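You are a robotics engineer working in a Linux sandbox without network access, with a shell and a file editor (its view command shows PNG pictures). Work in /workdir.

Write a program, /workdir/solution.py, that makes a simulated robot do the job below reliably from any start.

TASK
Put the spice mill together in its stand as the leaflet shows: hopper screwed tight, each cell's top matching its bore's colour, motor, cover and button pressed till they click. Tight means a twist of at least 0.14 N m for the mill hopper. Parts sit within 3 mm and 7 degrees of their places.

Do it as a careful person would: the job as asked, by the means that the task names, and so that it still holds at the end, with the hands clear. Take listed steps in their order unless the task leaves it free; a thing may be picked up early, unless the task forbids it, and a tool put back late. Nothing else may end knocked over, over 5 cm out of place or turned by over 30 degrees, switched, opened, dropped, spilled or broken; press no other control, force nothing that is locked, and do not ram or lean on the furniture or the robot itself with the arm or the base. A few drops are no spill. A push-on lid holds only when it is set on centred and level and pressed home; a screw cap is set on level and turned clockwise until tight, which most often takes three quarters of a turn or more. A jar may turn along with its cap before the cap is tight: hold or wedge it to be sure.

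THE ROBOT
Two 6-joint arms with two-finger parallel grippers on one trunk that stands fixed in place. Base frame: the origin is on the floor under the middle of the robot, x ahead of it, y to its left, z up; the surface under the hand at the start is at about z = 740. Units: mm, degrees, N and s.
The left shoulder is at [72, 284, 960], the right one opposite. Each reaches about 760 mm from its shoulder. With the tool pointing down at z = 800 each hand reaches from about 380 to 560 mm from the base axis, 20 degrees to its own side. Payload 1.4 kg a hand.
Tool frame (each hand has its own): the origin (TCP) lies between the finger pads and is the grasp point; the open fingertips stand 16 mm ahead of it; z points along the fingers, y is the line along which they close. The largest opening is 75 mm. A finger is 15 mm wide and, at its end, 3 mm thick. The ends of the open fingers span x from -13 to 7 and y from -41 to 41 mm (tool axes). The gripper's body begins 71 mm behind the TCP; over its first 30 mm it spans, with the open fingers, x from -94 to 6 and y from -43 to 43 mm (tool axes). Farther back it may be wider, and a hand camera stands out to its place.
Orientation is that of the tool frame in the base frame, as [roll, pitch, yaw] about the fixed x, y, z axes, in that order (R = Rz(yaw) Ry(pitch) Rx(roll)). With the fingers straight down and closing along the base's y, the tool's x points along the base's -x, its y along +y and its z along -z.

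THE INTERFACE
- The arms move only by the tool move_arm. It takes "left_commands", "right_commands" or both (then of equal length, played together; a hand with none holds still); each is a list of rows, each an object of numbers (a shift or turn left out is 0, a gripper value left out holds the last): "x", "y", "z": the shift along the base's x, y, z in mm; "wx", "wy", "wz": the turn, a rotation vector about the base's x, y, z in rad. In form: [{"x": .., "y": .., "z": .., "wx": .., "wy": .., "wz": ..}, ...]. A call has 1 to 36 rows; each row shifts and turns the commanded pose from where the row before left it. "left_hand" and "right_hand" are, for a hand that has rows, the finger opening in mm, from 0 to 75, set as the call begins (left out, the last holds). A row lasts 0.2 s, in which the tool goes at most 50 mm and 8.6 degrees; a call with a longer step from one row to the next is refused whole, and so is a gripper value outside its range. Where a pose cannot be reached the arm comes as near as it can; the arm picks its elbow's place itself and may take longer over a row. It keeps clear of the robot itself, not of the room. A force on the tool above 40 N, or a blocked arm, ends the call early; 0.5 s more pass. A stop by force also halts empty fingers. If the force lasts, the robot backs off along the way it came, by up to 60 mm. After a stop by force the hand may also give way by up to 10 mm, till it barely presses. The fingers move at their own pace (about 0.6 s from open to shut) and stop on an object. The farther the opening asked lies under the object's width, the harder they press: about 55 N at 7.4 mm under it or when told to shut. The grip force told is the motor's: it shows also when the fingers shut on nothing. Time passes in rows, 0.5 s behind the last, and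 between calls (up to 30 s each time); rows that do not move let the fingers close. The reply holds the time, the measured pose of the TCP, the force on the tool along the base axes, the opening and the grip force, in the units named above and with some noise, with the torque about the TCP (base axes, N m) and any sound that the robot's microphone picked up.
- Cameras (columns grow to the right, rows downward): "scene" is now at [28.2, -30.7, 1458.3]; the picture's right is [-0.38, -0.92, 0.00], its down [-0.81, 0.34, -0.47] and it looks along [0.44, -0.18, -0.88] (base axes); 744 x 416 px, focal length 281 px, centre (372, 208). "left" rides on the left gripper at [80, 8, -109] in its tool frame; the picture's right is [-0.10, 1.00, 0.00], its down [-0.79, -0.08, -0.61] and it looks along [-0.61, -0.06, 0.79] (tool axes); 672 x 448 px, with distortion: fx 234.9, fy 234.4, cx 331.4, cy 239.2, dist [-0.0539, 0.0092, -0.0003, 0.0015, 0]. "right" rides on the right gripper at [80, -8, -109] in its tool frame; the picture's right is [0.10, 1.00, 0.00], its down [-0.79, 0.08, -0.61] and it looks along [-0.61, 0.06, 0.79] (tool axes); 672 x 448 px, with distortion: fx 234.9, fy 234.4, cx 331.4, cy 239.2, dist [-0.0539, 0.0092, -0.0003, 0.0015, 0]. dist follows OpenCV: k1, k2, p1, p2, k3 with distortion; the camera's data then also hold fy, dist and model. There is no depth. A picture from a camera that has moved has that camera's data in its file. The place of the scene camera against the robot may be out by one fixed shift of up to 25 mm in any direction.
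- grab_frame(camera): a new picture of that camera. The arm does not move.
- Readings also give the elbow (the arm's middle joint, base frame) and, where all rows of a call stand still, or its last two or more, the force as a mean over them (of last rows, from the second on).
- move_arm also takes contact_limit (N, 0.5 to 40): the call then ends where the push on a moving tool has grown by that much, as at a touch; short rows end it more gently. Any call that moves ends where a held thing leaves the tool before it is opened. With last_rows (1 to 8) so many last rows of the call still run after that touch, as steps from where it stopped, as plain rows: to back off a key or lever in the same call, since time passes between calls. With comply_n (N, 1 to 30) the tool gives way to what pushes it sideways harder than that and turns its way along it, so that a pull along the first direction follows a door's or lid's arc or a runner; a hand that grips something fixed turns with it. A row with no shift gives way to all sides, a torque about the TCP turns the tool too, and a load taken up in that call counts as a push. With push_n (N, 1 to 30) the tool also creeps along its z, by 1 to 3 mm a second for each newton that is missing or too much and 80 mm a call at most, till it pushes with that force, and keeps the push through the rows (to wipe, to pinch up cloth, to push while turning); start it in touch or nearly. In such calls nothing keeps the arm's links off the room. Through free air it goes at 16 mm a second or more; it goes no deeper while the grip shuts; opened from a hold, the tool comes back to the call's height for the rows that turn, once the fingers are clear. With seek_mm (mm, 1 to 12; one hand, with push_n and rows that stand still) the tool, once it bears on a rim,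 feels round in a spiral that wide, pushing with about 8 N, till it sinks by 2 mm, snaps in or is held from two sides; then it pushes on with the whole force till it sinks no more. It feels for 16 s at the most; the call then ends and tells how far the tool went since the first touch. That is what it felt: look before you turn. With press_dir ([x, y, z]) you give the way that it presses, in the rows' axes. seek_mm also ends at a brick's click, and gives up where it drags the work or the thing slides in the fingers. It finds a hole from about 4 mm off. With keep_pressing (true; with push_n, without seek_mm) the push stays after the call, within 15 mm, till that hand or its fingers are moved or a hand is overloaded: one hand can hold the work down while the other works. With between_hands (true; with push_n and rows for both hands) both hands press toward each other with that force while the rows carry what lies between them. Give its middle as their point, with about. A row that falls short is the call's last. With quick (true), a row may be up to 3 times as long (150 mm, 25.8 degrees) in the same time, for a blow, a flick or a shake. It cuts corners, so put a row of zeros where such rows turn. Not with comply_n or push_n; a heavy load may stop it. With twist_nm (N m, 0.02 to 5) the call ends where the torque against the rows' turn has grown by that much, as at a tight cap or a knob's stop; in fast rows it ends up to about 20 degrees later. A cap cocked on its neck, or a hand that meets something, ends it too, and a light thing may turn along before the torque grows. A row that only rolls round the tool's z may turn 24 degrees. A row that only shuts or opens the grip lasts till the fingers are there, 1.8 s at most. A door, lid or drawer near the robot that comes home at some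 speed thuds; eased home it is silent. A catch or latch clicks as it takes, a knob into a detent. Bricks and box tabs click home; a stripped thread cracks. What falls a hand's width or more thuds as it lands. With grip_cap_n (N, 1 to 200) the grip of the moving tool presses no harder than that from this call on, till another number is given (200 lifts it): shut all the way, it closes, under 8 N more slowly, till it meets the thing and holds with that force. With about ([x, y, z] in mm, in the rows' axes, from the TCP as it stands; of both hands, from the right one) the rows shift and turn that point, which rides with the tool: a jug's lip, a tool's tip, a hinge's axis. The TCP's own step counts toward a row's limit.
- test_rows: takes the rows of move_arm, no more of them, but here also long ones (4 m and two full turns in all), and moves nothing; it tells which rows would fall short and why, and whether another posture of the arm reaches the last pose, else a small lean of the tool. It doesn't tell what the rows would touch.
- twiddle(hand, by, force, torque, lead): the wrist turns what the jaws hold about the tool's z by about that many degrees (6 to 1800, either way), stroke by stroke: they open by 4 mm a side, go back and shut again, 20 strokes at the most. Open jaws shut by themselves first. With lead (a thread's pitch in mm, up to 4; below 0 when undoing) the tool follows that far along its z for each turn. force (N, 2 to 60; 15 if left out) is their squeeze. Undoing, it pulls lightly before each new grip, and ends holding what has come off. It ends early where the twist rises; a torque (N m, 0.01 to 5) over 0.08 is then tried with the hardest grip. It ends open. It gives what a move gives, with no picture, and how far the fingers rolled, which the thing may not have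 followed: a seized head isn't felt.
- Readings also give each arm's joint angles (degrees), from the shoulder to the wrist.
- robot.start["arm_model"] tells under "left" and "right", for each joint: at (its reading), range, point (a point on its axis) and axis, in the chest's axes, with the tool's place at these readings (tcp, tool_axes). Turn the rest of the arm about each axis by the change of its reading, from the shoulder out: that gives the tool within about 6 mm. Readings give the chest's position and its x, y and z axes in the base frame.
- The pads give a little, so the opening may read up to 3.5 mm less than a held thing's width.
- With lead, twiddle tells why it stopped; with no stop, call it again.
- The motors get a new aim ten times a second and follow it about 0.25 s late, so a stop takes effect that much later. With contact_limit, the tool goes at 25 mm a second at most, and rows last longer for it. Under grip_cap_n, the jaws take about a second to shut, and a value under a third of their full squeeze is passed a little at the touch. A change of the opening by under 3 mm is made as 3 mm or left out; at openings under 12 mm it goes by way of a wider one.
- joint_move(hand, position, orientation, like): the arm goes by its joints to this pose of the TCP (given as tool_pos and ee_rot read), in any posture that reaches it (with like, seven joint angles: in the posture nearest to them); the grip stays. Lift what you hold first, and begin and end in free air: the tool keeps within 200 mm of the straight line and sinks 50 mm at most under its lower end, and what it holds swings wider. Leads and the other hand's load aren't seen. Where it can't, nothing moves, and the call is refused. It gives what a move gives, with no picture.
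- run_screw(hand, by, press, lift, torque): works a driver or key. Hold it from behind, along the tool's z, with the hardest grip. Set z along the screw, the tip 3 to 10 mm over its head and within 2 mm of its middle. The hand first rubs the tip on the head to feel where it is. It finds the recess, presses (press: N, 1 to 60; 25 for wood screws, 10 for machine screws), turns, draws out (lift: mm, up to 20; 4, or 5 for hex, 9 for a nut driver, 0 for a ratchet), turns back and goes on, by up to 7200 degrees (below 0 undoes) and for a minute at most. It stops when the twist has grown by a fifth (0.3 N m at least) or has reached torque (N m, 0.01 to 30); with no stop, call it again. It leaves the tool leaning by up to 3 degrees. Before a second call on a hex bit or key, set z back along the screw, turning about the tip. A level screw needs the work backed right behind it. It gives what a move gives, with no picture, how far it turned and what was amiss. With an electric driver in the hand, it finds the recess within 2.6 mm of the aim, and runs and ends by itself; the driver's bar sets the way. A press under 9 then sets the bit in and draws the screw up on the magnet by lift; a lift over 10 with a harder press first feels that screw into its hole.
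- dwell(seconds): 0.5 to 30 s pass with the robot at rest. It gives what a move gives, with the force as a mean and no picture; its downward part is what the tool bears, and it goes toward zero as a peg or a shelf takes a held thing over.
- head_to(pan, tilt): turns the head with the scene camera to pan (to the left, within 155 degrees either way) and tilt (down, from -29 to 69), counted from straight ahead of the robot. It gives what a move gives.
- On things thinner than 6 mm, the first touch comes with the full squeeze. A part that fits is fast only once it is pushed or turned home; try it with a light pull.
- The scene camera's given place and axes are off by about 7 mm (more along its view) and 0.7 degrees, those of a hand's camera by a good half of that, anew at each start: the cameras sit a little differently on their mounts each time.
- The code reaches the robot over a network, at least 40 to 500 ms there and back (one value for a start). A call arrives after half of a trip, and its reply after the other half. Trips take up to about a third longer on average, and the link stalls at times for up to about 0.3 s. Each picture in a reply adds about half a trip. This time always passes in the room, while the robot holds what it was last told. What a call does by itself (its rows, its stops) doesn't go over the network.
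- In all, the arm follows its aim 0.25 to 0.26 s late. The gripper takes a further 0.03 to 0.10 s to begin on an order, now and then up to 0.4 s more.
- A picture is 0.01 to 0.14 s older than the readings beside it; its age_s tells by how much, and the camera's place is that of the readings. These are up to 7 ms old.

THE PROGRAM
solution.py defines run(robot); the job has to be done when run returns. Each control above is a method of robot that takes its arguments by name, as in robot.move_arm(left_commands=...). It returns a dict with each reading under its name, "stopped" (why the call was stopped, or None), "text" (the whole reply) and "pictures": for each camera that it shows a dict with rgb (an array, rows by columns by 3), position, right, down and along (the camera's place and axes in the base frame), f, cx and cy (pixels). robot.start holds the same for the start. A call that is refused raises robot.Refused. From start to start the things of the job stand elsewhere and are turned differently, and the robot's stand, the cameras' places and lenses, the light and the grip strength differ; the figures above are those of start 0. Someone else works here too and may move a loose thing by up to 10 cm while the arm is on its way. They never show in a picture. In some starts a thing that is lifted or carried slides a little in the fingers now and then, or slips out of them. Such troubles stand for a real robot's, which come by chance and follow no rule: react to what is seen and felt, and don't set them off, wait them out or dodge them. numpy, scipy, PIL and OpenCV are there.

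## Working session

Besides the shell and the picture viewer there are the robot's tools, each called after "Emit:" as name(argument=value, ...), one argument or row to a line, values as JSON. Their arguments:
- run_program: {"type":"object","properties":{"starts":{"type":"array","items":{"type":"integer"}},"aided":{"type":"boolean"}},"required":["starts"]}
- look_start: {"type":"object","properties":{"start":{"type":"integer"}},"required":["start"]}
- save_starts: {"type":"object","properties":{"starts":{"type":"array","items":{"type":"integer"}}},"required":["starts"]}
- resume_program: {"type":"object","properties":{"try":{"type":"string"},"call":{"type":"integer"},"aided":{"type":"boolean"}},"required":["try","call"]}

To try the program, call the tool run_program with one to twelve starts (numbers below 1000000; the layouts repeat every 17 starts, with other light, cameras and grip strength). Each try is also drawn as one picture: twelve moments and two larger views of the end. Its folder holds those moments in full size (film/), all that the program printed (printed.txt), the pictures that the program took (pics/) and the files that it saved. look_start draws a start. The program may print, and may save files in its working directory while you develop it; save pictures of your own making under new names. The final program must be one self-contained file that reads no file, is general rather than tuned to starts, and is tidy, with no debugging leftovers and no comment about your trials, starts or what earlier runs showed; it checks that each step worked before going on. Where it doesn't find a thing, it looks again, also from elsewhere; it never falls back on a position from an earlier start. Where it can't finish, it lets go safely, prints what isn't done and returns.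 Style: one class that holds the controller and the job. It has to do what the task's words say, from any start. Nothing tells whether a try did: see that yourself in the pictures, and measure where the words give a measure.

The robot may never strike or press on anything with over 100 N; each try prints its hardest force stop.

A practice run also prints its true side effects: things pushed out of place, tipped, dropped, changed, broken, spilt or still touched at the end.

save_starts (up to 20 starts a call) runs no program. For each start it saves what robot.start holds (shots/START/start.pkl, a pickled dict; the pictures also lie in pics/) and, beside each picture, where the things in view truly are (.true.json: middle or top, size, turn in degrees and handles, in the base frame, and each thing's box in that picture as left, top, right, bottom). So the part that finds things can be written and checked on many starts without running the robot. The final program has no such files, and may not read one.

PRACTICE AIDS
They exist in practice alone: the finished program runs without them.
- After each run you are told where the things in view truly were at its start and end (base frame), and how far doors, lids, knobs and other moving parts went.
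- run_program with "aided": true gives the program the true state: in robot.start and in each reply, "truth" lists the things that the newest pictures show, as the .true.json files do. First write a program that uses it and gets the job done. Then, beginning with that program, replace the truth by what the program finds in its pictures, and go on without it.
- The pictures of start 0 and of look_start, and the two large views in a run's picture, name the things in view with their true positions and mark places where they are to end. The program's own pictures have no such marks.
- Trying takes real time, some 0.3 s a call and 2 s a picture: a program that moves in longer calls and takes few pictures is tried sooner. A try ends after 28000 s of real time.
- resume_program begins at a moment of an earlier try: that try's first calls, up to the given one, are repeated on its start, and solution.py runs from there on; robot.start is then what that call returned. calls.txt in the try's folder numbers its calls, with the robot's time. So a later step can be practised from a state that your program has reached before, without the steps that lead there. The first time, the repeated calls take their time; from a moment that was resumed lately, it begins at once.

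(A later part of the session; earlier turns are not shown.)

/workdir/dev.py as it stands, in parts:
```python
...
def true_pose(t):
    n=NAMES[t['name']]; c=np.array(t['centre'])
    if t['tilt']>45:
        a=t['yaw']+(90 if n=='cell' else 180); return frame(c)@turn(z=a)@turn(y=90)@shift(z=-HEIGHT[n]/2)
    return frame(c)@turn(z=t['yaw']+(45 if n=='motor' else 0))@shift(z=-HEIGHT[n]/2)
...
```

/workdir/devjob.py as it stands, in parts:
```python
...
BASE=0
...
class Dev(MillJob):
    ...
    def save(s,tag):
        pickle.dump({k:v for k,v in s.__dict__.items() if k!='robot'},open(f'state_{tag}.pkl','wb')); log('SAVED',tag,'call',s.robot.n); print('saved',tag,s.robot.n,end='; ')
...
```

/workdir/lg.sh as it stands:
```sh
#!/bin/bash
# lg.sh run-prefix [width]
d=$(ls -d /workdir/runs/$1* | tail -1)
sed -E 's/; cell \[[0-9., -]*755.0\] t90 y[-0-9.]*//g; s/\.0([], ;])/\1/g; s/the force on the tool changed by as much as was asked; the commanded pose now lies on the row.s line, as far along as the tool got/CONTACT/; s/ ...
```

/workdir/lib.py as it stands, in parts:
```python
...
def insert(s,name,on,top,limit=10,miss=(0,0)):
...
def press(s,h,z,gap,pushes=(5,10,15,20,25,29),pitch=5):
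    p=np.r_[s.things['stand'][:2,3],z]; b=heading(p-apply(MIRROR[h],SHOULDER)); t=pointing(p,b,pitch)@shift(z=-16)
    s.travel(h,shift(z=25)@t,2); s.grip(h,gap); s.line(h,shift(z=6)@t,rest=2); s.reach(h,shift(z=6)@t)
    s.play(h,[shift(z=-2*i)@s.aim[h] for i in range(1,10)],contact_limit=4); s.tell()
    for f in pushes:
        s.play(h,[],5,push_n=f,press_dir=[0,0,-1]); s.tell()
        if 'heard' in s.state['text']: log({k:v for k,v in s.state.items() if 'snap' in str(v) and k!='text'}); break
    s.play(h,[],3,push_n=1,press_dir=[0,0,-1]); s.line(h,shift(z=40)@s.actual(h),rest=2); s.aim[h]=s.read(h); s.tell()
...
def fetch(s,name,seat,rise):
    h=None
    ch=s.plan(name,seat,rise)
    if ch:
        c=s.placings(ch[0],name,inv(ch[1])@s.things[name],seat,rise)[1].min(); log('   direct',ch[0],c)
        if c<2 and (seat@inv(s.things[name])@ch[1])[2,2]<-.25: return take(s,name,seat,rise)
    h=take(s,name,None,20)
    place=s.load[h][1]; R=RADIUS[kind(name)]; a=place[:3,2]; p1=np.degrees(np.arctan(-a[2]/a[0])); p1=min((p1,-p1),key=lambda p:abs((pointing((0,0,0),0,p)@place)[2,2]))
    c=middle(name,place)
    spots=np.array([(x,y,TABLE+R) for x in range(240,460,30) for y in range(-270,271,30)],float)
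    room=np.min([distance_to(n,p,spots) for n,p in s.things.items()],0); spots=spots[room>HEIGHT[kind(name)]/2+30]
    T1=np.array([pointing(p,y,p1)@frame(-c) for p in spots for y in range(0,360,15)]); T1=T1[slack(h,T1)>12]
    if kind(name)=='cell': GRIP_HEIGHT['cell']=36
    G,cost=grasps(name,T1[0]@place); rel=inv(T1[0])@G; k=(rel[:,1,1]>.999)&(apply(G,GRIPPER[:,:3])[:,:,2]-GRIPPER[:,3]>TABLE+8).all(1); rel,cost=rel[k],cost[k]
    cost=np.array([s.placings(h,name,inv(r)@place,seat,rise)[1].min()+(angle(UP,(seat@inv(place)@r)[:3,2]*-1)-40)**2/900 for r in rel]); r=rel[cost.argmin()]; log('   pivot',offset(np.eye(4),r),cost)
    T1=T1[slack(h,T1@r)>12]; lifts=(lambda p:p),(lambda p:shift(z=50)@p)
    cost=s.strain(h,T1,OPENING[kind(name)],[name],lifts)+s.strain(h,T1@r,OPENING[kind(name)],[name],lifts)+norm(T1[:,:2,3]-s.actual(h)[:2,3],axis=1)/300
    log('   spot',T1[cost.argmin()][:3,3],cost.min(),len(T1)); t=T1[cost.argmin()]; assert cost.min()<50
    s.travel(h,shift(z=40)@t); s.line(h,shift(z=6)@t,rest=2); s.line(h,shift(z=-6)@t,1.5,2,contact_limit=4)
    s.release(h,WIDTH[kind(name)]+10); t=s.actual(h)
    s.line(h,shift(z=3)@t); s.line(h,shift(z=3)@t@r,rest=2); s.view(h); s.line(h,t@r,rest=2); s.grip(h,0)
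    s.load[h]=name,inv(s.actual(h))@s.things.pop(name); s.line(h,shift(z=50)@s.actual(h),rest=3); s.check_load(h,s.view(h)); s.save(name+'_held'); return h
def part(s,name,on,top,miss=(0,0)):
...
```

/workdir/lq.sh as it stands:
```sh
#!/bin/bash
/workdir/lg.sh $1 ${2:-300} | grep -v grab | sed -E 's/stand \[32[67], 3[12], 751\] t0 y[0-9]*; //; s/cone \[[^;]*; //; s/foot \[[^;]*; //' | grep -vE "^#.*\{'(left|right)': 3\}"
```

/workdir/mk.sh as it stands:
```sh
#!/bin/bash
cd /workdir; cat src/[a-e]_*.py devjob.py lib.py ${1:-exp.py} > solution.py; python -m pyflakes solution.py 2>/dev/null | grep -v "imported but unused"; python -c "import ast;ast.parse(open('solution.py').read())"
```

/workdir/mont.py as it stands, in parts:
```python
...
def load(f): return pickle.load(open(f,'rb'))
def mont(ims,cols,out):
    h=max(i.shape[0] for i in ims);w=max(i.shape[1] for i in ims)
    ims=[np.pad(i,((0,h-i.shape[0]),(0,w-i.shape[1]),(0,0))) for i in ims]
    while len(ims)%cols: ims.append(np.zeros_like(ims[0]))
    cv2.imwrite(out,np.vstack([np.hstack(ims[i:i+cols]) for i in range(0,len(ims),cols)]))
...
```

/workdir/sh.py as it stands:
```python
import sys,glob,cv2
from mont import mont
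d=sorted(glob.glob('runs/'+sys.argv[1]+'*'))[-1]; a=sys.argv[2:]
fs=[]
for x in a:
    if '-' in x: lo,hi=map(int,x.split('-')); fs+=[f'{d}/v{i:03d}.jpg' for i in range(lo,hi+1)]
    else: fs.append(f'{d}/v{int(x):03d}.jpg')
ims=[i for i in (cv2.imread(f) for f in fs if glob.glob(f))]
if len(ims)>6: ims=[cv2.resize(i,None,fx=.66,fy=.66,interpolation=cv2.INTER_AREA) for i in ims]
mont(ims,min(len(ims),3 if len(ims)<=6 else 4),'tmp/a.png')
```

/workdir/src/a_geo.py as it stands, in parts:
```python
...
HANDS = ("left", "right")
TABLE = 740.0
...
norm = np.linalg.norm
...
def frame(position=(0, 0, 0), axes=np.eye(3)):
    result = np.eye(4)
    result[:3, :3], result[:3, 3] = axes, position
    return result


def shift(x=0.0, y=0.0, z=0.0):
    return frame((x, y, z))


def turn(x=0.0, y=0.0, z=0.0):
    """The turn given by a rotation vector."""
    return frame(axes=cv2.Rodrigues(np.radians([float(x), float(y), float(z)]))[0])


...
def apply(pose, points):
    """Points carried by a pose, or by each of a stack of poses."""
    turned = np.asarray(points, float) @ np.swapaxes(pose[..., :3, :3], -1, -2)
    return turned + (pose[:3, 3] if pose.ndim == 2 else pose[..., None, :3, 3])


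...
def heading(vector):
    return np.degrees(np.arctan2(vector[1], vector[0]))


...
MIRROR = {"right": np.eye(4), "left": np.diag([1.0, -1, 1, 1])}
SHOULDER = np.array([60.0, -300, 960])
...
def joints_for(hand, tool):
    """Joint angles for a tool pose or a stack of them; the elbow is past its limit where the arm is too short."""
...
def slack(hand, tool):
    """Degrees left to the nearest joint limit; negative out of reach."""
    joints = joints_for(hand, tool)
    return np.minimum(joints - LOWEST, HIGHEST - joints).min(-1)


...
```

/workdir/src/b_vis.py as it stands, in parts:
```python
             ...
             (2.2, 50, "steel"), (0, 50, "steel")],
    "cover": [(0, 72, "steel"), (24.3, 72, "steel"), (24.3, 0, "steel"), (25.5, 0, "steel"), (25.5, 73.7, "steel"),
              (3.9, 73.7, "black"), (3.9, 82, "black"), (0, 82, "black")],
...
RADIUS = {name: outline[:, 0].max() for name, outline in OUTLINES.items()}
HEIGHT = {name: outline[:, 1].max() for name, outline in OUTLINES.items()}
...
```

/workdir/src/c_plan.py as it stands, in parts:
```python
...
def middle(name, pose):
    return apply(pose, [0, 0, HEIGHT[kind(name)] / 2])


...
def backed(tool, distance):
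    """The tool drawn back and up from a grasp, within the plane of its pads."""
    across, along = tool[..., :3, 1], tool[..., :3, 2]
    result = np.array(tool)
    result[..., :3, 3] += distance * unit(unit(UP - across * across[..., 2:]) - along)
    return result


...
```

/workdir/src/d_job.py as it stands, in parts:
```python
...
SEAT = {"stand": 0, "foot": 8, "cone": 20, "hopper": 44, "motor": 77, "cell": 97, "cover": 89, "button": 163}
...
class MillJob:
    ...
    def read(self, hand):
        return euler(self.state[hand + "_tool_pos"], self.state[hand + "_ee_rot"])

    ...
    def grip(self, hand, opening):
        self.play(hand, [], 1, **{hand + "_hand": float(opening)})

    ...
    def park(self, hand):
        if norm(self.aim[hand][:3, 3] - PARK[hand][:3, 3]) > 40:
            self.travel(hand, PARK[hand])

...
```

View /workdir/start0/pics/000_scene.png

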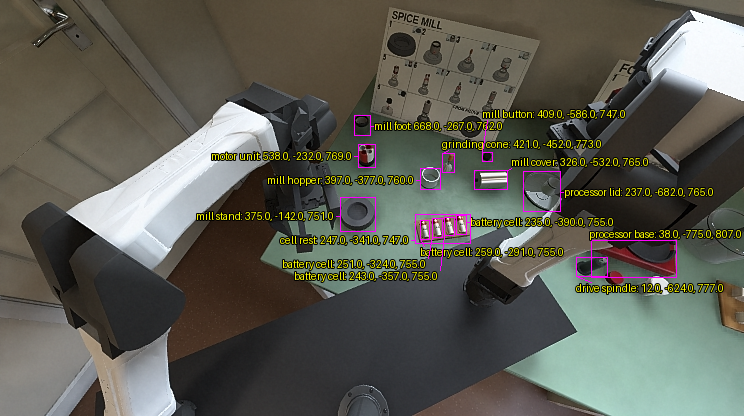

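```bash
cd /workdir && cat > tmp/lay.py <<'E'
import json,glob,numpy as np
L={}
for s in range(17):
    T={}
    for f in glob.glob(f'shots/{s}/pics/*.true.json'):
        for t in json.load(open(f))['things']: T[(t['name'],tuple(t['centre']))]=t
    L[s]=list(T.values())
    sh={'mill stand':'st','mill foot':'ft','grinding cone':'cn','mill hopper':'hp','motor unit':'mo','mill cover':'cv','mill button':'bt','cell rest':'rest'}
    o=[]
    for n,a in sh.items():
        t=[t for t in L[s] if t['name']==n]
        o.append(f"{a}({t[0]['centre'][0]:.0f},{t[0]['centre'][1]:.0f}"+(f",{(t[0]['yaw']+360)%360-180:.0f}°)" if a=='cv' else ')') if t else a+'?')
    c=[t for t in L[s] if t['name']=='battery cell']
    o.append(f"cells{len(c)}({np.mean([t['centre'][0] for t in c]):.0f},{np.mean([t['centre'][1] for t in c]):.0f},{c[0]['yaw']+90:.0f}°)" if c else 'cells?')
    oth=[t for t in L[s] if t['name'] not in sh and t['name']!='battery cell']
    if oth: t=max(oth,key=lambda t:t['centre'][1]); o.append(f"| {len(oth)} {t['name']}({t['centre'][0]:.0f},{t['centre'][1]:.0f})")
    print(s,' '.join(o))
import pickle; pickle.dump(L,open('tmp/layouts.pkl','wb'))
print(set(t['name'] for s in L for t in L[s]))
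E
python tmp/lay.py
```

```text
0 st(375,-142) ft(668,-267) cn(421,-452) hp(397,-377) mo(538,-232) cv(326,-532,71°) bt(409,-586) rest(247,-341) cells4(247,-340,-14°) | 4 whipping paddle(103,-576)
1 st(522,139) ft(633,14) cn(502,270) hp(370,-64) mo(559,-66) cv(630,190,98°) bt(400,147) rest? cells4(468,-62,-6°) | 5 whipping paddle(480,-335)
2 st(632,31) ft(489,76) cn(398,95) hp(481,167) mo(596,-182) cv(599,160,-12°) bt(283,137) rest(457,-114) cells4(458,-114,4°) | 4 processor lid(650,-315)
3 st(615,106) ft(597,-120) cn(331,270) hp(541,228) mo(355,185) cv(354,-65,-15°) bt(497,110) rest? cells4(488,-35,-5°) | 5 whipping paddle(480,-285)
4 st(588,339) ft(640,151) cn(428,331) hp(582,64) mo(540,186) cv(571,-49,29°) bt(488,301) rest? cells4(414,96,24°) | 5 whipping paddle(480,-285)
5 st(533,283) ft(638,102) cn(597,-10) hp(308,130) mo(547,66) cv(586,-189,-88°) bt(490,162) rest(438,34) cells4(438,34,-15°) | 4 whipping paddle(530,-335)
6 st(332,222) ft(642,315) cn(630,104) hp(610,167) mo(540,-78) cv(561,11,-122°) bt(509,-184) rest(387,39) cells4(387,39,-27°) | 4 processor lid(650,-265)
7 st(309,-106) ft(408,201) cn(614,122) hp(579,-54) mo(588,32) cv(646,-241,158°) bt(552,-165) rest(463,-76) cells4(463,-76,20°) | 2 whipping paddle(480,-385)
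8 st(363,201) ft(519,206) cn(617,202) hp(567,294) mo(556,24) cv(572,-80,-75°) bt(305,6) rest? cells4(465,-58,-3°) | 5 whipping paddle(480,-335)
9 st(581,42) ft(361,164) cn(445,279) hp(676,174) mo(516,-237) cv(499,197,19°) bt(546,-97) rest(431,15) cells4(430,15,-30°) | 1 whipping paddle(480,-335)
10 st(470,41) ft(566,154) cn(678,6) hp(569,-117) mo(608,11) cv(595,-222,61°) bt(344,-121) rest? cells4(450,-115,5°) | 5 whipping paddle(480,-385)
11 st(647,-17) ft(389,160) cn(532,219) hp(669,163) mo(577,-135) cv(589,-238,103°) bt(445,81) rest? cells4(448,-137,-18°) | 5 whipping paddle(480,-385)
12 st(641,20) ft(529,-4) cn(481,154) hp(556,212) mo(629,-143) cv(372,-58,-170°) bt(392,150) rest(481,-158) cells4(481,-158,13°) | 2 whipping paddle(480,-385)
13 st(568,47) ft(582,258) cn(473,157) hp(379,196) mo(691,32) cv(611,-127,-165°) bt(343,47) rest(458,-121) cells4(458,-121,-5°) | 2 whipping paddle(480,-385)
14 st(657,84) ft(644,-101) cn(356,-83) hp(512,82) mo(549,194) cv(619,-238,35°) bt(356,77) rest(473,-83) cells4(474,-82,-31°) | 4 whipping paddle(480,-385)
15 st(599,17) ft(358,119) cn(404,-98) hp(613,186) mo(484,-195) cv(633,-220,156°) bt(427,-277) rest(480,-13) cells4(480,-13,-1°) | 4 processor lid(650,-365)
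16 st(390,84) ft(593,-15) cn(564,186) hp(551,78) mo(663,-134) cv(658,152,169°) bt(667,0) rest(386,-91) cells4(386,-90,29°) | 2 whipping paddle(480,-385)
{'mill cover', 'paddle knob', 'grinding cone', 'battery cell', 'processor base', 'food pusher', 'mill stand', 'motor unit', 'mill foot', 'mill button', 'mill hopper', 'drive spindle', 'whipping paddle', 'processor lid', 'cell rest'}
```

```bash
cd /workdir && python - <<'E'
import cv2,numpy as np
from mont import *
ims=[]
for s in (10,8,1,15):
    d=load(f'runs/008_start{s}/scene.pkl'); print(type(d), d.keys() if hasattr(d,'keys') else '')
    p=d['pictures']['scene'] if 'pictures' in d else d
    ims.append(p['rgb'][:,:,::-1].copy())
mont(ims,2,'tmp/a.png')
E
```

```text
<class 'tuple'> Traceback (most recent call last):
  File "<stdin>", line 7, in <module>
TypeError: tuple indices must be integers or slices, not str
```

View /workdir/tmp/a.png

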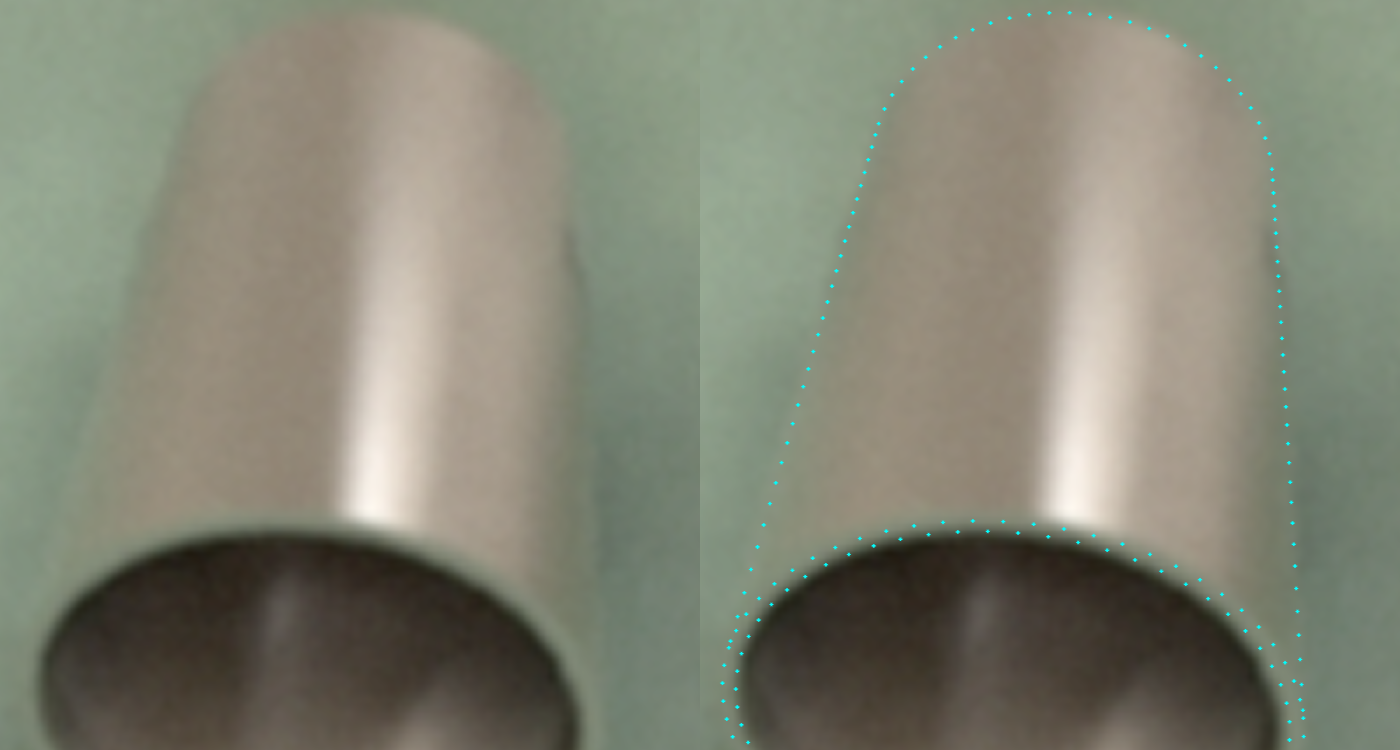

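```bash
cd /workdir && python - <<'E'
import cv2,numpy as np
from mont import *
ims=[]
for s in (10,8,1,15):
    d=load(f'runs/008_start{s}/scene.pkl'); 
    p=d[0]
    if s==10: print([type(x) for x in d], p.keys())
    ims.append(cv2.resize(p['rgb'][60:330,170:600,::-1].copy(),None,fx=2,fy=2,interpolation=cv2.INTER_CUBIC))
mont(ims,2,'tmp/a.png')
E
```

```text
[<class 'dict'>, <class 'list'>] dict_keys(['position', 'right', 'down', 'along', 'f', 'cx', 'cy', 'age_s', 'rgb'])
```

View /workdir/tmp/a.png

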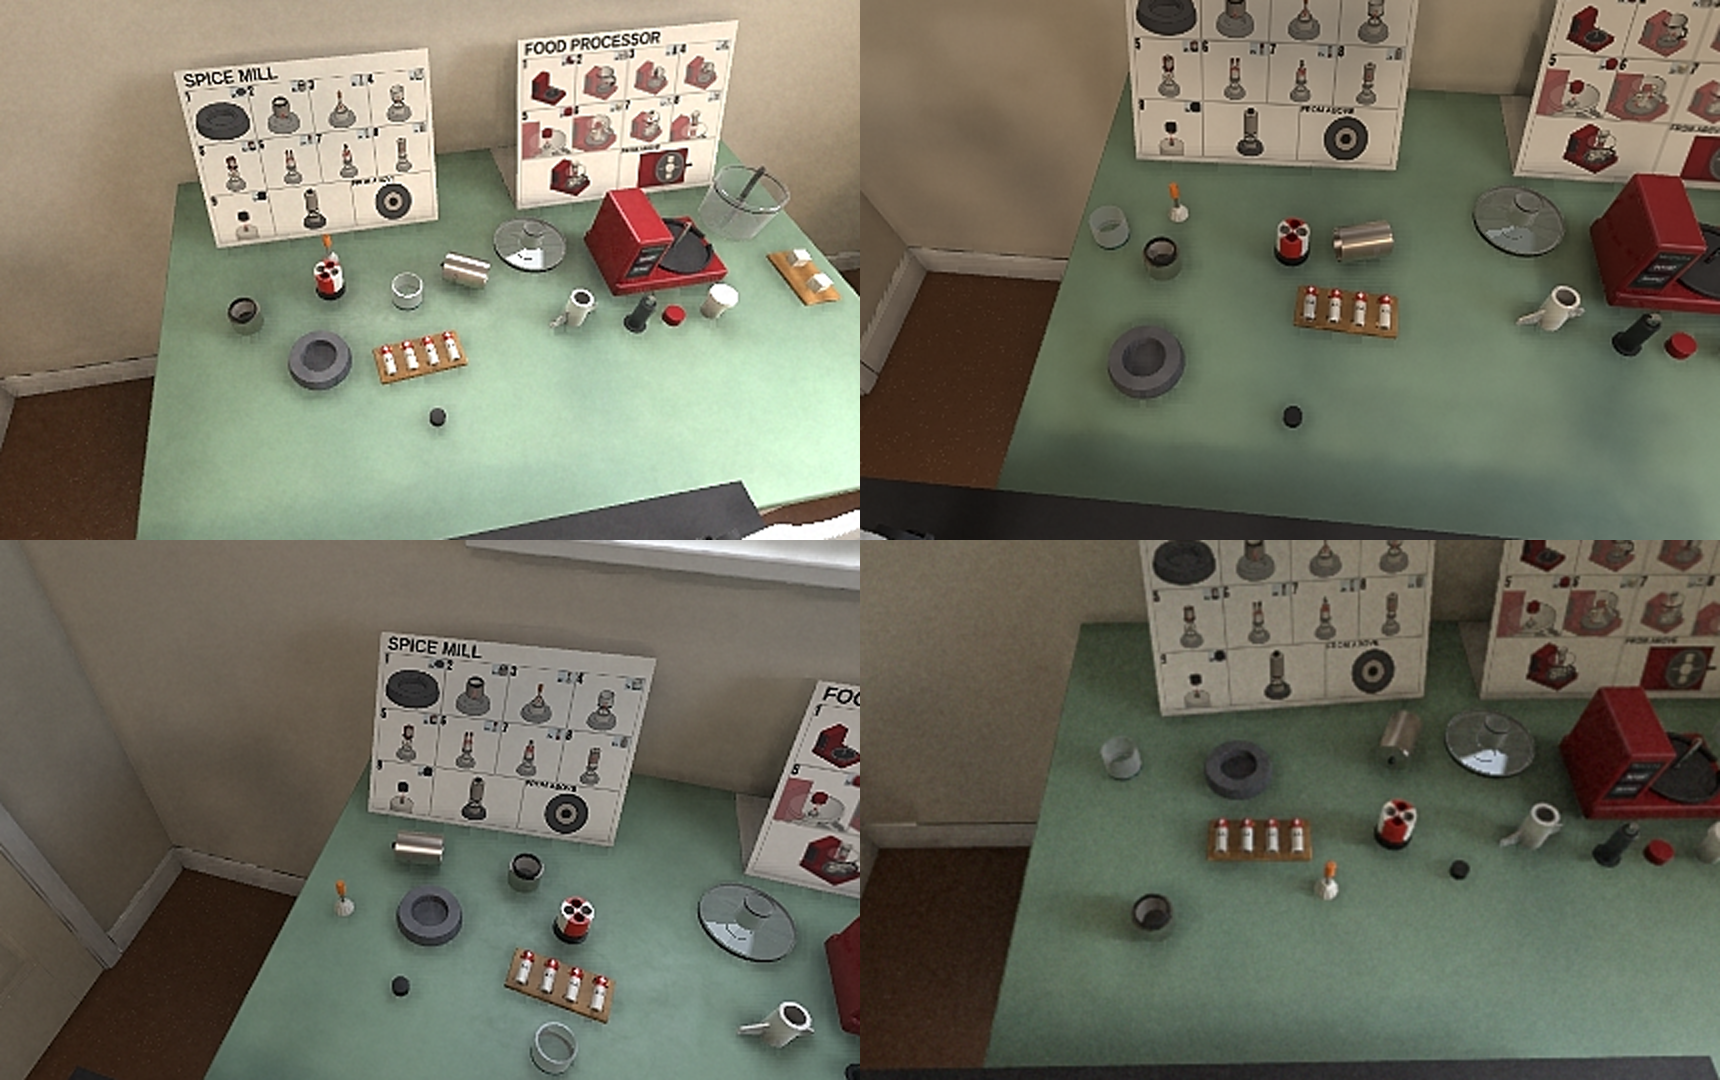

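```bash
cd /workdir && cat > tmp/feas.py <<'E'
import sys; sys.path.insert(0,'/workdir')
from dev import *
L=load('tmp/layouts.pkl')
for s in range(17):
    T=[t for t in L[s] if t['name']=='mill cover'][0]; P=true_pose(T); a=heading(P[:3,2]); c=middle('cover',P)
    out=[]
    for h in HANDS:
        d=c-apply(MIRROR[h],SHOULDER); best={}
        for mis in (0,10,20):
            W=[(a+f+m,p,l) for f in (0,180) for m in {mis,-mis} for p in range(-50,61,5) for l in range(-35,36,5)]
            G=np.array([frame(c)@turn(z=y)@turn(x=l)@turn(y=180-p)@shift(z=-8) for y,p,l in W])
            sl=np.minimum(slack(h,G),slack(h,backed(G,50))); el=joints_for(h,backed(G,50))[:,2]; el=np.minimum(el,joints_for(h,G)[:,2])
            ok=(sl>8)&(el>40)
            if ok.any():
                W=np.array(W); cost=np.where(ok,(W[:,2]/20)**2+(W[:,1]/40)**2,np.inf); i=cost.argmin(); best[mis]=f'{mis}:p{W[i,1]:.0f} l{W[i,2]:.0f}'
        out.append(f"{h[0]} r{norm(d[:2]):.0f} rel{(a-heading(d)+180)%360-180:.0f} "+' '.join(best.values()))
    print(s,' | '.join(out))
E
python tmp/feas.py
```

```text
0 l r873 rel143  | r r353 rel112 0:p0 l0 10:p0 l0 20:p0 l0
1 l r581 rel109 0:p-10 l-10 10:p-30 l0 20:p20 l10 | r r752 rel57 
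2 l r557 rel3 0:p20 l0 10:p20 l0 20:p20 l0 | r r709 rel-52 0:p50 l35 10:p50 l30 20:p60 l15
3 l r469 rel36 0:p0 l0 10:p0 l0 20:p0 l0 | r r376 rel-54 0:p0 l0 10:p0 l0 20:p0 l0
4 l r619 rel63 0:p-20 l15 10:p-10 l20 20:p35 l-10 | r r569 rel3 0:p25 l0 10:p25 l0 20:p25 l0
5 l r718 rel-45 0:p55 l35 10:p60 l25 20:p60 l20 | r r538 rel-100 0:p0 l5 10:p-10 l0 20:p0 l-5
6 l r578 rel-92 0:p0 l15 10:p0 l15 20:p-5 l10 | r r590 rel-154 0:p30 l0 10:p30 l0 20:p30 l0
7 l r798 rel-159  | r r589 rel152 0:p30 l0 10:p25 l5 20:p30 l0
8 l r638 rel-38 0:p40 l10 10:p40 l5 20:p40 l0 | r r557 rel-98 0:p0 l10 10:p-10 l5 20:p-20 l0
9 l r451 rel32 0:p0 l0 10:p0 l0 20:p0 l0 | r r663 rel-30 0:p45 l10 10:p45 l5 20:p45 l0
10 l r747 rel105  | r r541 rel53 0:p15 l-5 10:p-15 l0 20:p0 l5
11 l r755 rel148  | r r533 rel96 0:p0 l-5 10:p0 l-5 20:p-10 l0
12 l r475 rel-121 0:p0 l0 10:p0 l0 20:p0 l0 | r r395 rel152 0:p0 l0 10:p0 l0 20:p0 l0
13 l r697 rel-127 0:p50 l-30 10:p50 l-25 20:p55 l-15 | r r578 rel178 0:p25 l0 10:p25 l0 20:p25 l0
14 l r776 rel79  | r r562 rel29 0:p20 l-5 10:p20 l-5 20:p20 l0
15 l r774 rel-162  | r r579 rel148 0:p25 l5 10:p25 l0 20:p25 l0
16 l r616 rel-177 0:p35 l0 10:p35 l0 20:p35 l0 | r r750 rel132 
```

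```bash
cd /workdir && python - <<'E'
import re
s=open('src/b_vis.py').read()
s=s.replace('''"cover": [(0, 72, "steel"), (24.3, 72, "steel"), (24.3, 0, "steel"),''','''"cover": [(0, 72, "black"), (23.5, 72, "black"), (23.5, 0, "steel"),''')
open('src/b_vis.py','w').write(s)
s=open('src/d_job.py').read()
s=s.replace('0.33','0.22')
open('src/d_job.py','w').write(s)
E
cat > exp.py <<'E'
RESUME='017_start10/state_motor_in.pkl'; BASE=244
SEAT.update(cover=87,button=161)
def script(s):
    s.park('right'); s.park('left'); s.things['motor']=frame((327,31,817))@turn(z=139); s.unsure['motor']=np.array([3,3,.5,.3,.3,20])
    h=part(s,'cover',['motor'],135)
    s.park('right'); press(s,'left',TABLE+166,22); s.save('cover_in')
    s.things['cover']=frame((327,31,827)); s.grip('left',75)
    h=part(s,'button',['cover'],169)
    s.park('right'); press(s,'left',TABLE+184,0); s.save('button_in')
E
./mk.sh; grep -n "motor_in" runs/017_start10/log.txt; ./lq.sh 017 | tail -5; ls runs/018_start10
```

```text
77:SAVED motor_in call 244
TRUTH  hopper [326, 31, 804] t0 y-130; motor [326, 31, 846] t0 y93.0
#242 t399.3  {'left': 3, 'push_n': 1, 'press_dir': [0, 0, -1]} [324.1 29.8 893.1] [178.8 5.7 133.1] F[-1.12 0.58 10.3] T[0 0.03 -0.01] g0.0/36.3
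#243 t401  {'left': 5} [324.5 30.8 928.9] [178.8 5.3 133.1] F[0.39 0.01 -0.4] T[0 0.02 0.02] g0.0/36.2
TRUTH  hopper [326, 31, 804] t0 y-130; motor [326, 31, 846] t0 y93.0
SAVED motor_in call 244
calls.txt
film
film.png
log.txt
p000.pkl
p001.pkl
p002.pkl
p003.pkl
p004.pkl
p005.pkl
p006.pkl
p007.pkl
p008.pkl
pics
printed.txt
solution.py
state_looked.pkl
v000.jpg
v001.jpg
v002.jpg
v003.jpg
v004.jpg
v005.jpg
v006.jpg
v007.jpg
v008.jpg
```

Emit:
resume_program(
  try="017_start10",
  call=244,
  aided=true,
)

```text
start 10: the program ran to its end; ended at 469 s after 36 calls; force stops 2, the hardest at 48 N; side effects: none; picture: runs/025_start10/film.png
truly, at the start (base frame, mm): mill stand middle [470.0, 41.0, 751.0], turned 109.0 degrees; mill foot middle [566.0, 154.0, 762.0], turned -81.0 degrees; grinding cone middle [678.0, 6.0, 773.0], turned -16.0 degrees; battery cell middle [446.0, -65.0, 755.0], turned -85.0 degrees; battery cell middle [449.0, -98.0, 755.0], turned -85.0 degrees; battery cell middle [452.0, -132.0, 755.0], turned -85.0 degrees; battery cell middle [454.0, -166.0, 755.0], turned -85.0 degrees; mill hopper middle [569.0, -117.0, 760.0], turned 89.0 degrees; motor unit middle [608.0, 11.0, 769.0], turned 109.0 degrees; mill cover middle [595.0, -222.0, 765.0], turned -119.0 degrees; mill button middle [344.0, -121.0, 747.0], turned 76.0 degrees; drive spindle middle [450.0, -483.0, 777.0], turned -90.0 degrees; food pusher middle [450.0, -619.0, 767.0], turned -90.0 degrees; paddle knob middle [450.0, -550.0, 748.0], turned 180.0 degrees; whipping paddle middle [480.0, -385.0, 769.0], turned -75.0 degrees; processor base middle [575.0, -571.0, 807.0], turned -90.0 degrees
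truly, at the end (base frame, mm): mill stand middle [327.0, 31.0, 751.0], turned 100.0 degrees; mill foot middle [326.0, 31.0, 770.0], turned -134.0 degrees; grinding cone middle [326.0, 32.0, 793.0], turned -71.0 degrees; battery cell middle [446.0, -65.0, 755.0], turned -85.0 degrees; battery cell middle [449.0, -98.0, 755.0], turned -85.0 degrees; battery cell middle [452.0, -132.0, 755.0], turned -85.0 degrees; battery cell middle [454.0, -166.0, 755.0], turned -85.0 degrees; mill hopper middle [326.0, 31.0, 804.0], turned -130.0 degrees; motor unit middle [326.0, 31.0, 846.0], turned 93.0 degrees; mill cover middle [418.0, -266.0, 765.0], turned 104.0 degrees; mill button middle [344.0, -121.0, 747.0], turned 76.0 degrees; cell rest middle [450.0, -115.0, 747.0], turned -85.0 degrees; whipping paddle middle [448.0, -392.0, 769.0], turned -75.0 degrees
saved cover_held 270;  848, in f
    o=getattr(s.r,name)(**k); s.n+=1
           ~~~~~~~~~~~~^^
Refused: row 1 steps farther than a row can; nothing moved
```

```bash
cd /workdir && ./lq.sh 025 330 | cut -c1-330 | head -70; python sh.py 025 0-5
```

```text
#245 t406.5  {'left': 22} [128.1 536.6 1022.6] [179.2 0.6 -106.5] F[1.5 0.9 -0.4] T[-0.05 -0.01 -0.01] g0.0/35.9
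   direct right 2.348736900381489
#246 t407.5  {'right': 1, 'right_hand': 75.0} [126.6 -539.4 1018.5] [179.8 1 104.8] F[-0.16 0.02 -0.5] T[-0.04 -0.02 -0.03] g74.9/0.0
#247 t413.2  {'right': 25} [584.3 -232.6 840.8] [-179.4 30.2 -119.4] F[-1.68 0.01 -0.07] T[0.03 0 -0.01] g74.9/0.1
   locate ['cover'] m 0.44 moved [ 0.9 -3.5 -0.1] axis [27.  50.5  0.1] truth [595, -222, 765] tilt 90 yaw -119 est-truth [ 0.9 -3.5 -0.1] err [ 0.6 -5.6  0.5 -0.4  1.  -0.4]
#249 t415.9  {'right': 7, 'right_hand': 75} [592 -228.9 803.9] [-179.1 30.8 -117.8] F[-2.05 -0.24 -0.1] T[-0.01 0.02 0.03] g74.9/0.1
   locate ['cover'] m 0.46 moved [0.2 0.3 0.1] axis [27.1 50.5  0.1] truth [595, -222, 765] tilt 90 yaw -119 est-truth [ 1.1 -3.2 -0. ] err [ 0.5 -6.1  0.1 -0.4  1.  -0.4]
#251 t417.3  {'right': 1} [594.8 -224 789.9] [-179.2 30.8 -117.5] F[-3.3 0.1 0.9] T[0 0.03 -0.01] g74.9/0.0
#252 t419.2  {'right': 6, 'contact_limit': 12} [597.3 -219 770.7] [-179.1 31 -117.4] F[-0.87 -0.34 0.33] T[-0.04 -0.01 0] g74.9/0.0
#256 t424.9  {'right': 1, 'right_hand': 0.0} [597.6 -217.8 771.9] [-179.1 30.8 -117.6] F[0.45 -0.22 1.01] T[0.02 -0.01 -0.03] g49.4/51.1
#257 t426  {'right': 2} [596.4 -219.2 780.1] [-179.5 30.5 -117.9] F[0 -0.1 -1.5] T[0.01 -0.01 -0.01] g49.4/50.7
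#258 t428.2  {'right': 7} [589.2 -231.6 832.5] [-179.4 30.2 -118] F[-0.01 -0.17 -1.18] T[-0.01 -0.03 -0.04] g49.4/51.1
   load cover m 0.56 change [ 0.8 -1.4 -0.7  0.   0.2  0.1] axis [27.3 50.3 -0.7] truth [586, -235, 825] tilt 90 yaw 34 est-truth [ 2.  -5.6  0.7]
   pivot [-7.4 -0.   5.1  0.  70.  -0.2] [1.2 1.5 2.  2.7 5.1 inf inf inf inf inf]
   spot [ 420.9 -273.1  772.4] 0.5742028731438648 181
#260 t434.7  {'right': 24} [418.9 -268.2 808.5] [179.4 29.4 105] F[1.3 -0.2 -1] T[0.02 0 0.01] g49.4/50.9
#261 t436.4  {'right': 5} [418.7 -268.4 775.9] [179.1 29.4 104.7] F[0.11 0.11 0.08] T[0 0 0.01] g49.4/50.5
#262 t438.4  {'right': 11, 'contact_limit': 4} [418.7 -268.5 770.2] [179.3 29.5 104.7] F[-1.4 0.3 -0.4] T[0.03 0 0] g49.4/51 stopped in row 6 (right hand): CONTACT
#263 t439.5  {'right': 1, 'right_hand': 61.0} [419.2 -267.7 770.1] [179.1 29.5 104.7] F[0.14 -0.09 0.22] T[0.01 0.02 -0.01] g60.4/0.1
#264 t440.4  {'right': 1} [418.7 -267 771.5] [179.2 29.5 104.8] F[-0.7 -0.3 -0.5] T[0.01 0 -0.02] g60.4/0.1
#265 t445.1  {'right': 18} [420 -269.8 817] [177.8 -44.3 105.8] F[-2.98 -0.3 40.41] T[-0.67 -0.24 -0.06] g60.4/0.2 stops so far: 1, the hardest at 42 N stopped in row 18 (right hand): the force on the tool passed its limit at 42 N (the readings are from after the stop); the commanded pose is now the measured one
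#267 t447.6  {'right': 6} [416.8 -268.1 821.6] [179.9 -46.7 104] F[-0.4 -1.1 9.4] T[-1.1 -0.53 -0.16] g60.4/0.2 stops so far: 2, the hardest at 48 N stopped in row 5 (right hand): the force on the tool passed its limit at 48 N (the readings are from after the stop); the commanded pose is now the measured one
#268 t448.9  {'right': 1, 'right_hand': 0.0} [418.9 -268.1 820.9] [178.7 -46.1 104.8] F[1.52 0.12 7.01] T[-0.8 -0.25 0.19] g0.0/37.4 stops so far: 2, the hardest at 48 N
#269 t451  {'right': 7} [420.2 -270.8 861] [178.8 -44.5 104.8] F[0.92 -0.26 -0.52] T[-0.01 0 0.01] g0.0/37.4 stops so far: 2, the hardest at 48 N
   load cover m 0.19 change [0. 0. 0. 0. 0. 0.] axis [ 14.9 -55.3   1.4] truth [418, -266, 765] tilt 90 yaw 104 est-truth [  2.1 -10.5  38.9]
SAVED cover_held call 270
#271 t457.6  {'right': 26} [286.6 -7.3 930.1] [178.3 46.3 -131.2] F[0.31 0.3 0.48] T[-0.01 0.06 0.02] g0.0/36.7 stops so far: 2, the hardest at 48 N
   load cover m 0.22 change [0. 0. 0. 0. 0. 0.] axis [-0.8 -1.5 57.3] truth [418, -266, 765] tilt 90 yaw 104 est-truth [-91.8 293.8 163.8]
   locate ['motor'] m 0.60 moved [-0.1 -1.  -0.1] axis [-0.  -0.1 57.3] truth [326, 31, 846] tilt 0 yaw 93 est-truth [ 0.9 -1.  -0.1] err [ 2.4 -6.5 -3.3 -1.3  0.8 -0.2]
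   observe 0.32592851611428564 27.07502030786202
#275 t466.5  {'left': 23} [273.8 84.7 896.7] [179.8 40.4 129] F[0.25 -0.02 0.09] T[-0.01 -0.03 -0.02] g0.0/36.7 stops so far: 2, the hardest at 48 N
   load cover m 0.07 change [0. 0. 0. 0. 0. 0.] axis [-1.3 -1.1 57.3] truth [418, -266, 765] tilt 90 yaw 104 est-truth [-92.2 292.8 146.4]
   locate ['motor'] m 0.58 moved [-0.   0.  -0.1] axis [-0.1 -0.3 57.3] truth [326, 31, 846] tilt 0 yaw 93 est-truth [ 0.9 -1.  -0.2] err [ 2.8 -6.2 -2.6 -1.7  1.  -0.2]
   locate ['motor'] m 0.62 moved [ 1.9  2.5 -0.1] axis [-0.1 -0.  57.3] truth [326, 31, 846] tilt 0 yaw 93 est-truth [ 2.8  1.5 -0.3] err [-0.3  1.3 -0.1  0.6  0.4  0.8]
   truth miss [-92. 297.] 90 0
Traceback (most recent call last):
  File "solution.py", line 904, in run
    try: script(s)
         ~~~~~~^^^
  File "solution.py", line 1045, in script
    h=part(s,'cover',['motor'],135)
  File "solution.py", line 1038, in part
    both(s,h,on); servo_truth(s,h,name,on[0],miss); both(s,h,on); s.save(name+'_over')
                  ~~~~~~~~~~~^^^^^^^^^^^^^^^^^^^^^
  File "solution.py", line 980, in servo_truth
    nudge(s,h,np.r_[d*0.8,0])
    ~~~~~^^^^^^^^^^^^^^^^^^^^
  File "solution.py", line 970, in nudge
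    goal=shift(*d)@s.read(h); s.play(h,[shift(*d)@s.aim[h]],2)
                              ~~~~~~^^^^^^^^^^^^^^^^^^^^^^^^^^
  File "solution.py", line 585, in play
    stopped = self.call("move_arm", **{hand + "": rows[first:first + 36]}, **options)
  File "solution.py", line 576, in call
    self.state = getattr(self.robot, control)(**arguments)
                 ~~~~~~~~~~~~~~~~~~~~~~~~~~~~^^^^^^^^^^^^^
  File "solution.py", line 848, in f
    o=getattr(s.r,name)(**k); s.n+=1
Refused: row 1 steps farther than a row can; nothing moved
```

View /workdir/tmp/a.png

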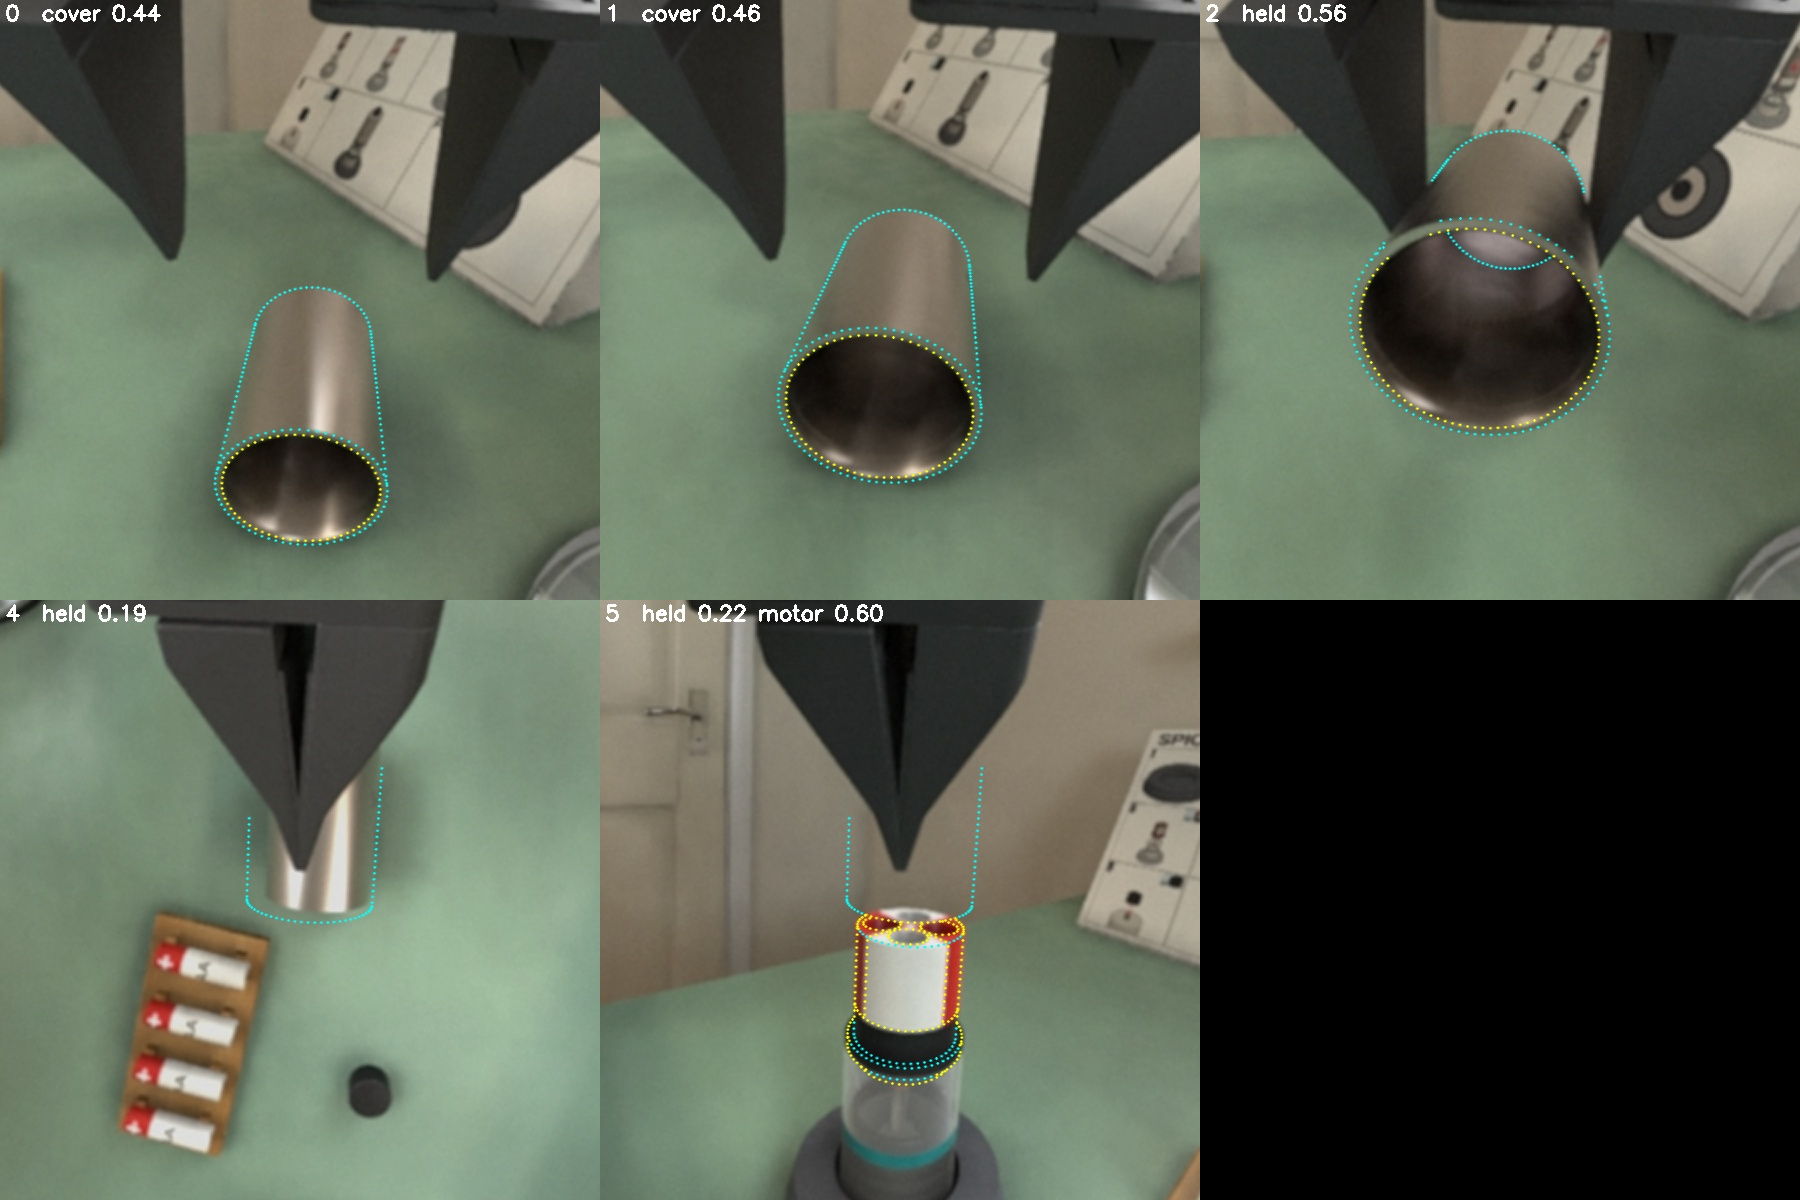

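```bash
cd /workdir && sed -i 's/for y in range(-270,271,30)\],float)/for y in range(-240,271,30)],float)/; s/TABLE+8).all(1)/TABLE+(30 if name=="cover" else 8)).all(1)/' lib.py && cat > exp.py <<'E'
RESUME='017_start10/state_motor_in.pkl'; BASE=244
SEAT.update(cover=87,button=161)
RADIUS['junk'],HEIGHT['junk']=70,75
def script(s):
    for i,p in enumerate([(480,-385),(450,-483),(450,-600),(650,-365)]): s.things['junk%d'%i]=frame((*p,TABLE))
    s.park('right'); s.park('left'); s.things['motor']=frame((327,31,817))@turn(z=139); s.unsure['motor']=np.array([3,3,.5,.3,.3,20])
    h=part(s,'cover',['motor'],135)
    s.park('right'); press(s,'left',TABLE+166,22); s.save('cover_in')
    s.things['cover']=frame((327,31,827)); s.grip('left',75)
    h=part(s,'button',['cover'],169)
    s.park('right'); press(s,'left',TABLE+184,0); s.save('button_in')
E
./mk.sh
```

```text
(no output)
```

Emit:
resume_program(
  try="017_start10",
  call=244,
  aided=true,
)

```text
start 10: the program ran to its end; ended at 516 s after 70 calls; force stops 0; side effects: none; picture: runs/026_start10/film.png
truly, at the start (base frame, mm): mill stand middle [470.0, 41.0, 751.0], turned 109.0 degrees; mill foot middle [566.0, 154.0, 762.0], turned -81.0 degrees; grinding cone middle [678.0, 6.0, 773.0], turned -16.0 degrees; battery cell middle [446.0, -65.0, 755.0], turned -85.0 degrees; battery cell middle [449.0, -98.0, 755.0], turned -85.0 degrees; battery cell middle [452.0, -132.0, 755.0], turned -85.0 degrees; battery cell middle [454.0, -166.0, 755.0], turned -85.0 degrees; mill hopper middle [569.0, -117.0, 760.0], turned 89.0 degrees; motor unit middle [608.0, 11.0, 769.0], turned 109.0 degrees; mill cover middle [595.0, -222.0, 765.0], turned -119.0 degrees; mill button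 middle [344.0, -121.0, 747.0], turned 76.0 degrees; drive spindle middle [450.0, -483.0, 777.0], turned -90.0 degrees; food pusher middle [450.0, -619.0, 767.0], turned -90.0 degrees; paddle knob middle [450.0, -550.0, 748.0], turned 180.0 degrees; whipping paddle middle [480.0, -385.0, 769.0], turned -75.0 degrees; processor base middle [575.0, -571.0, 807.0], turned -90.0 degrees
truly, at the end (base frame, mm): mill stand middle [327.0, 31.0, 751.0], turned 100.0 degrees; mill foot middle [327.0, 31.0, 770.0], turned -134.0 degrees; grinding cone middle [326.0, 32.0, 793.0], turned -72.0 degrees; battery cell middle [446.0, -65.0, 755.0], turned -85.0 degrees; battery cell middle [449.0, -98.0, 755.0], turned -85.0 degrees; battery cell middle [452.0, -132.0, 755.0], turned -85.0 degrees; battery cell middle [454.0, -166.0, 755.0], turned -85.0 degrees; mill hopper middle [327.0, 31.0, 804.0], turned -130.0 degrees; motor unit middle [327.0, 31.0, 846.0], turned 92.0 degrees; mill cover middle [327.0, 31.0, 869.0], turned -131.0 degrees; mill button middle [344.0, -121.0, 747.0], turned 76.0 degrees; cell rest middle [450.0, -115.0, 747.0], turned -85.0 degrees; drive spindle middle [450.0, -483.0, 777.0], turned -90.0 degrees; food pusher middle [450.0, -619.0, 767.0], turned -90.0 degrees; paddle knob middle [450.0, -550.0, 748.0], turned 180.0 degrees
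saved cover_held 270; saved cover_over 285; saved cover_set 294; saved cover_in 313; on.py", line 1050, in script
    h=part(s,'button',['cover'],169)
  File "solution.py", line 1032, in part
    if name=='button': h=take(s,name,seat,rise)
                         ~~~~^^^^^^^^^^^^^^^^^^
  File "solution.py", line 941, in take
    raise Setback('gave up')
<run_path>.Setback: gave up
```

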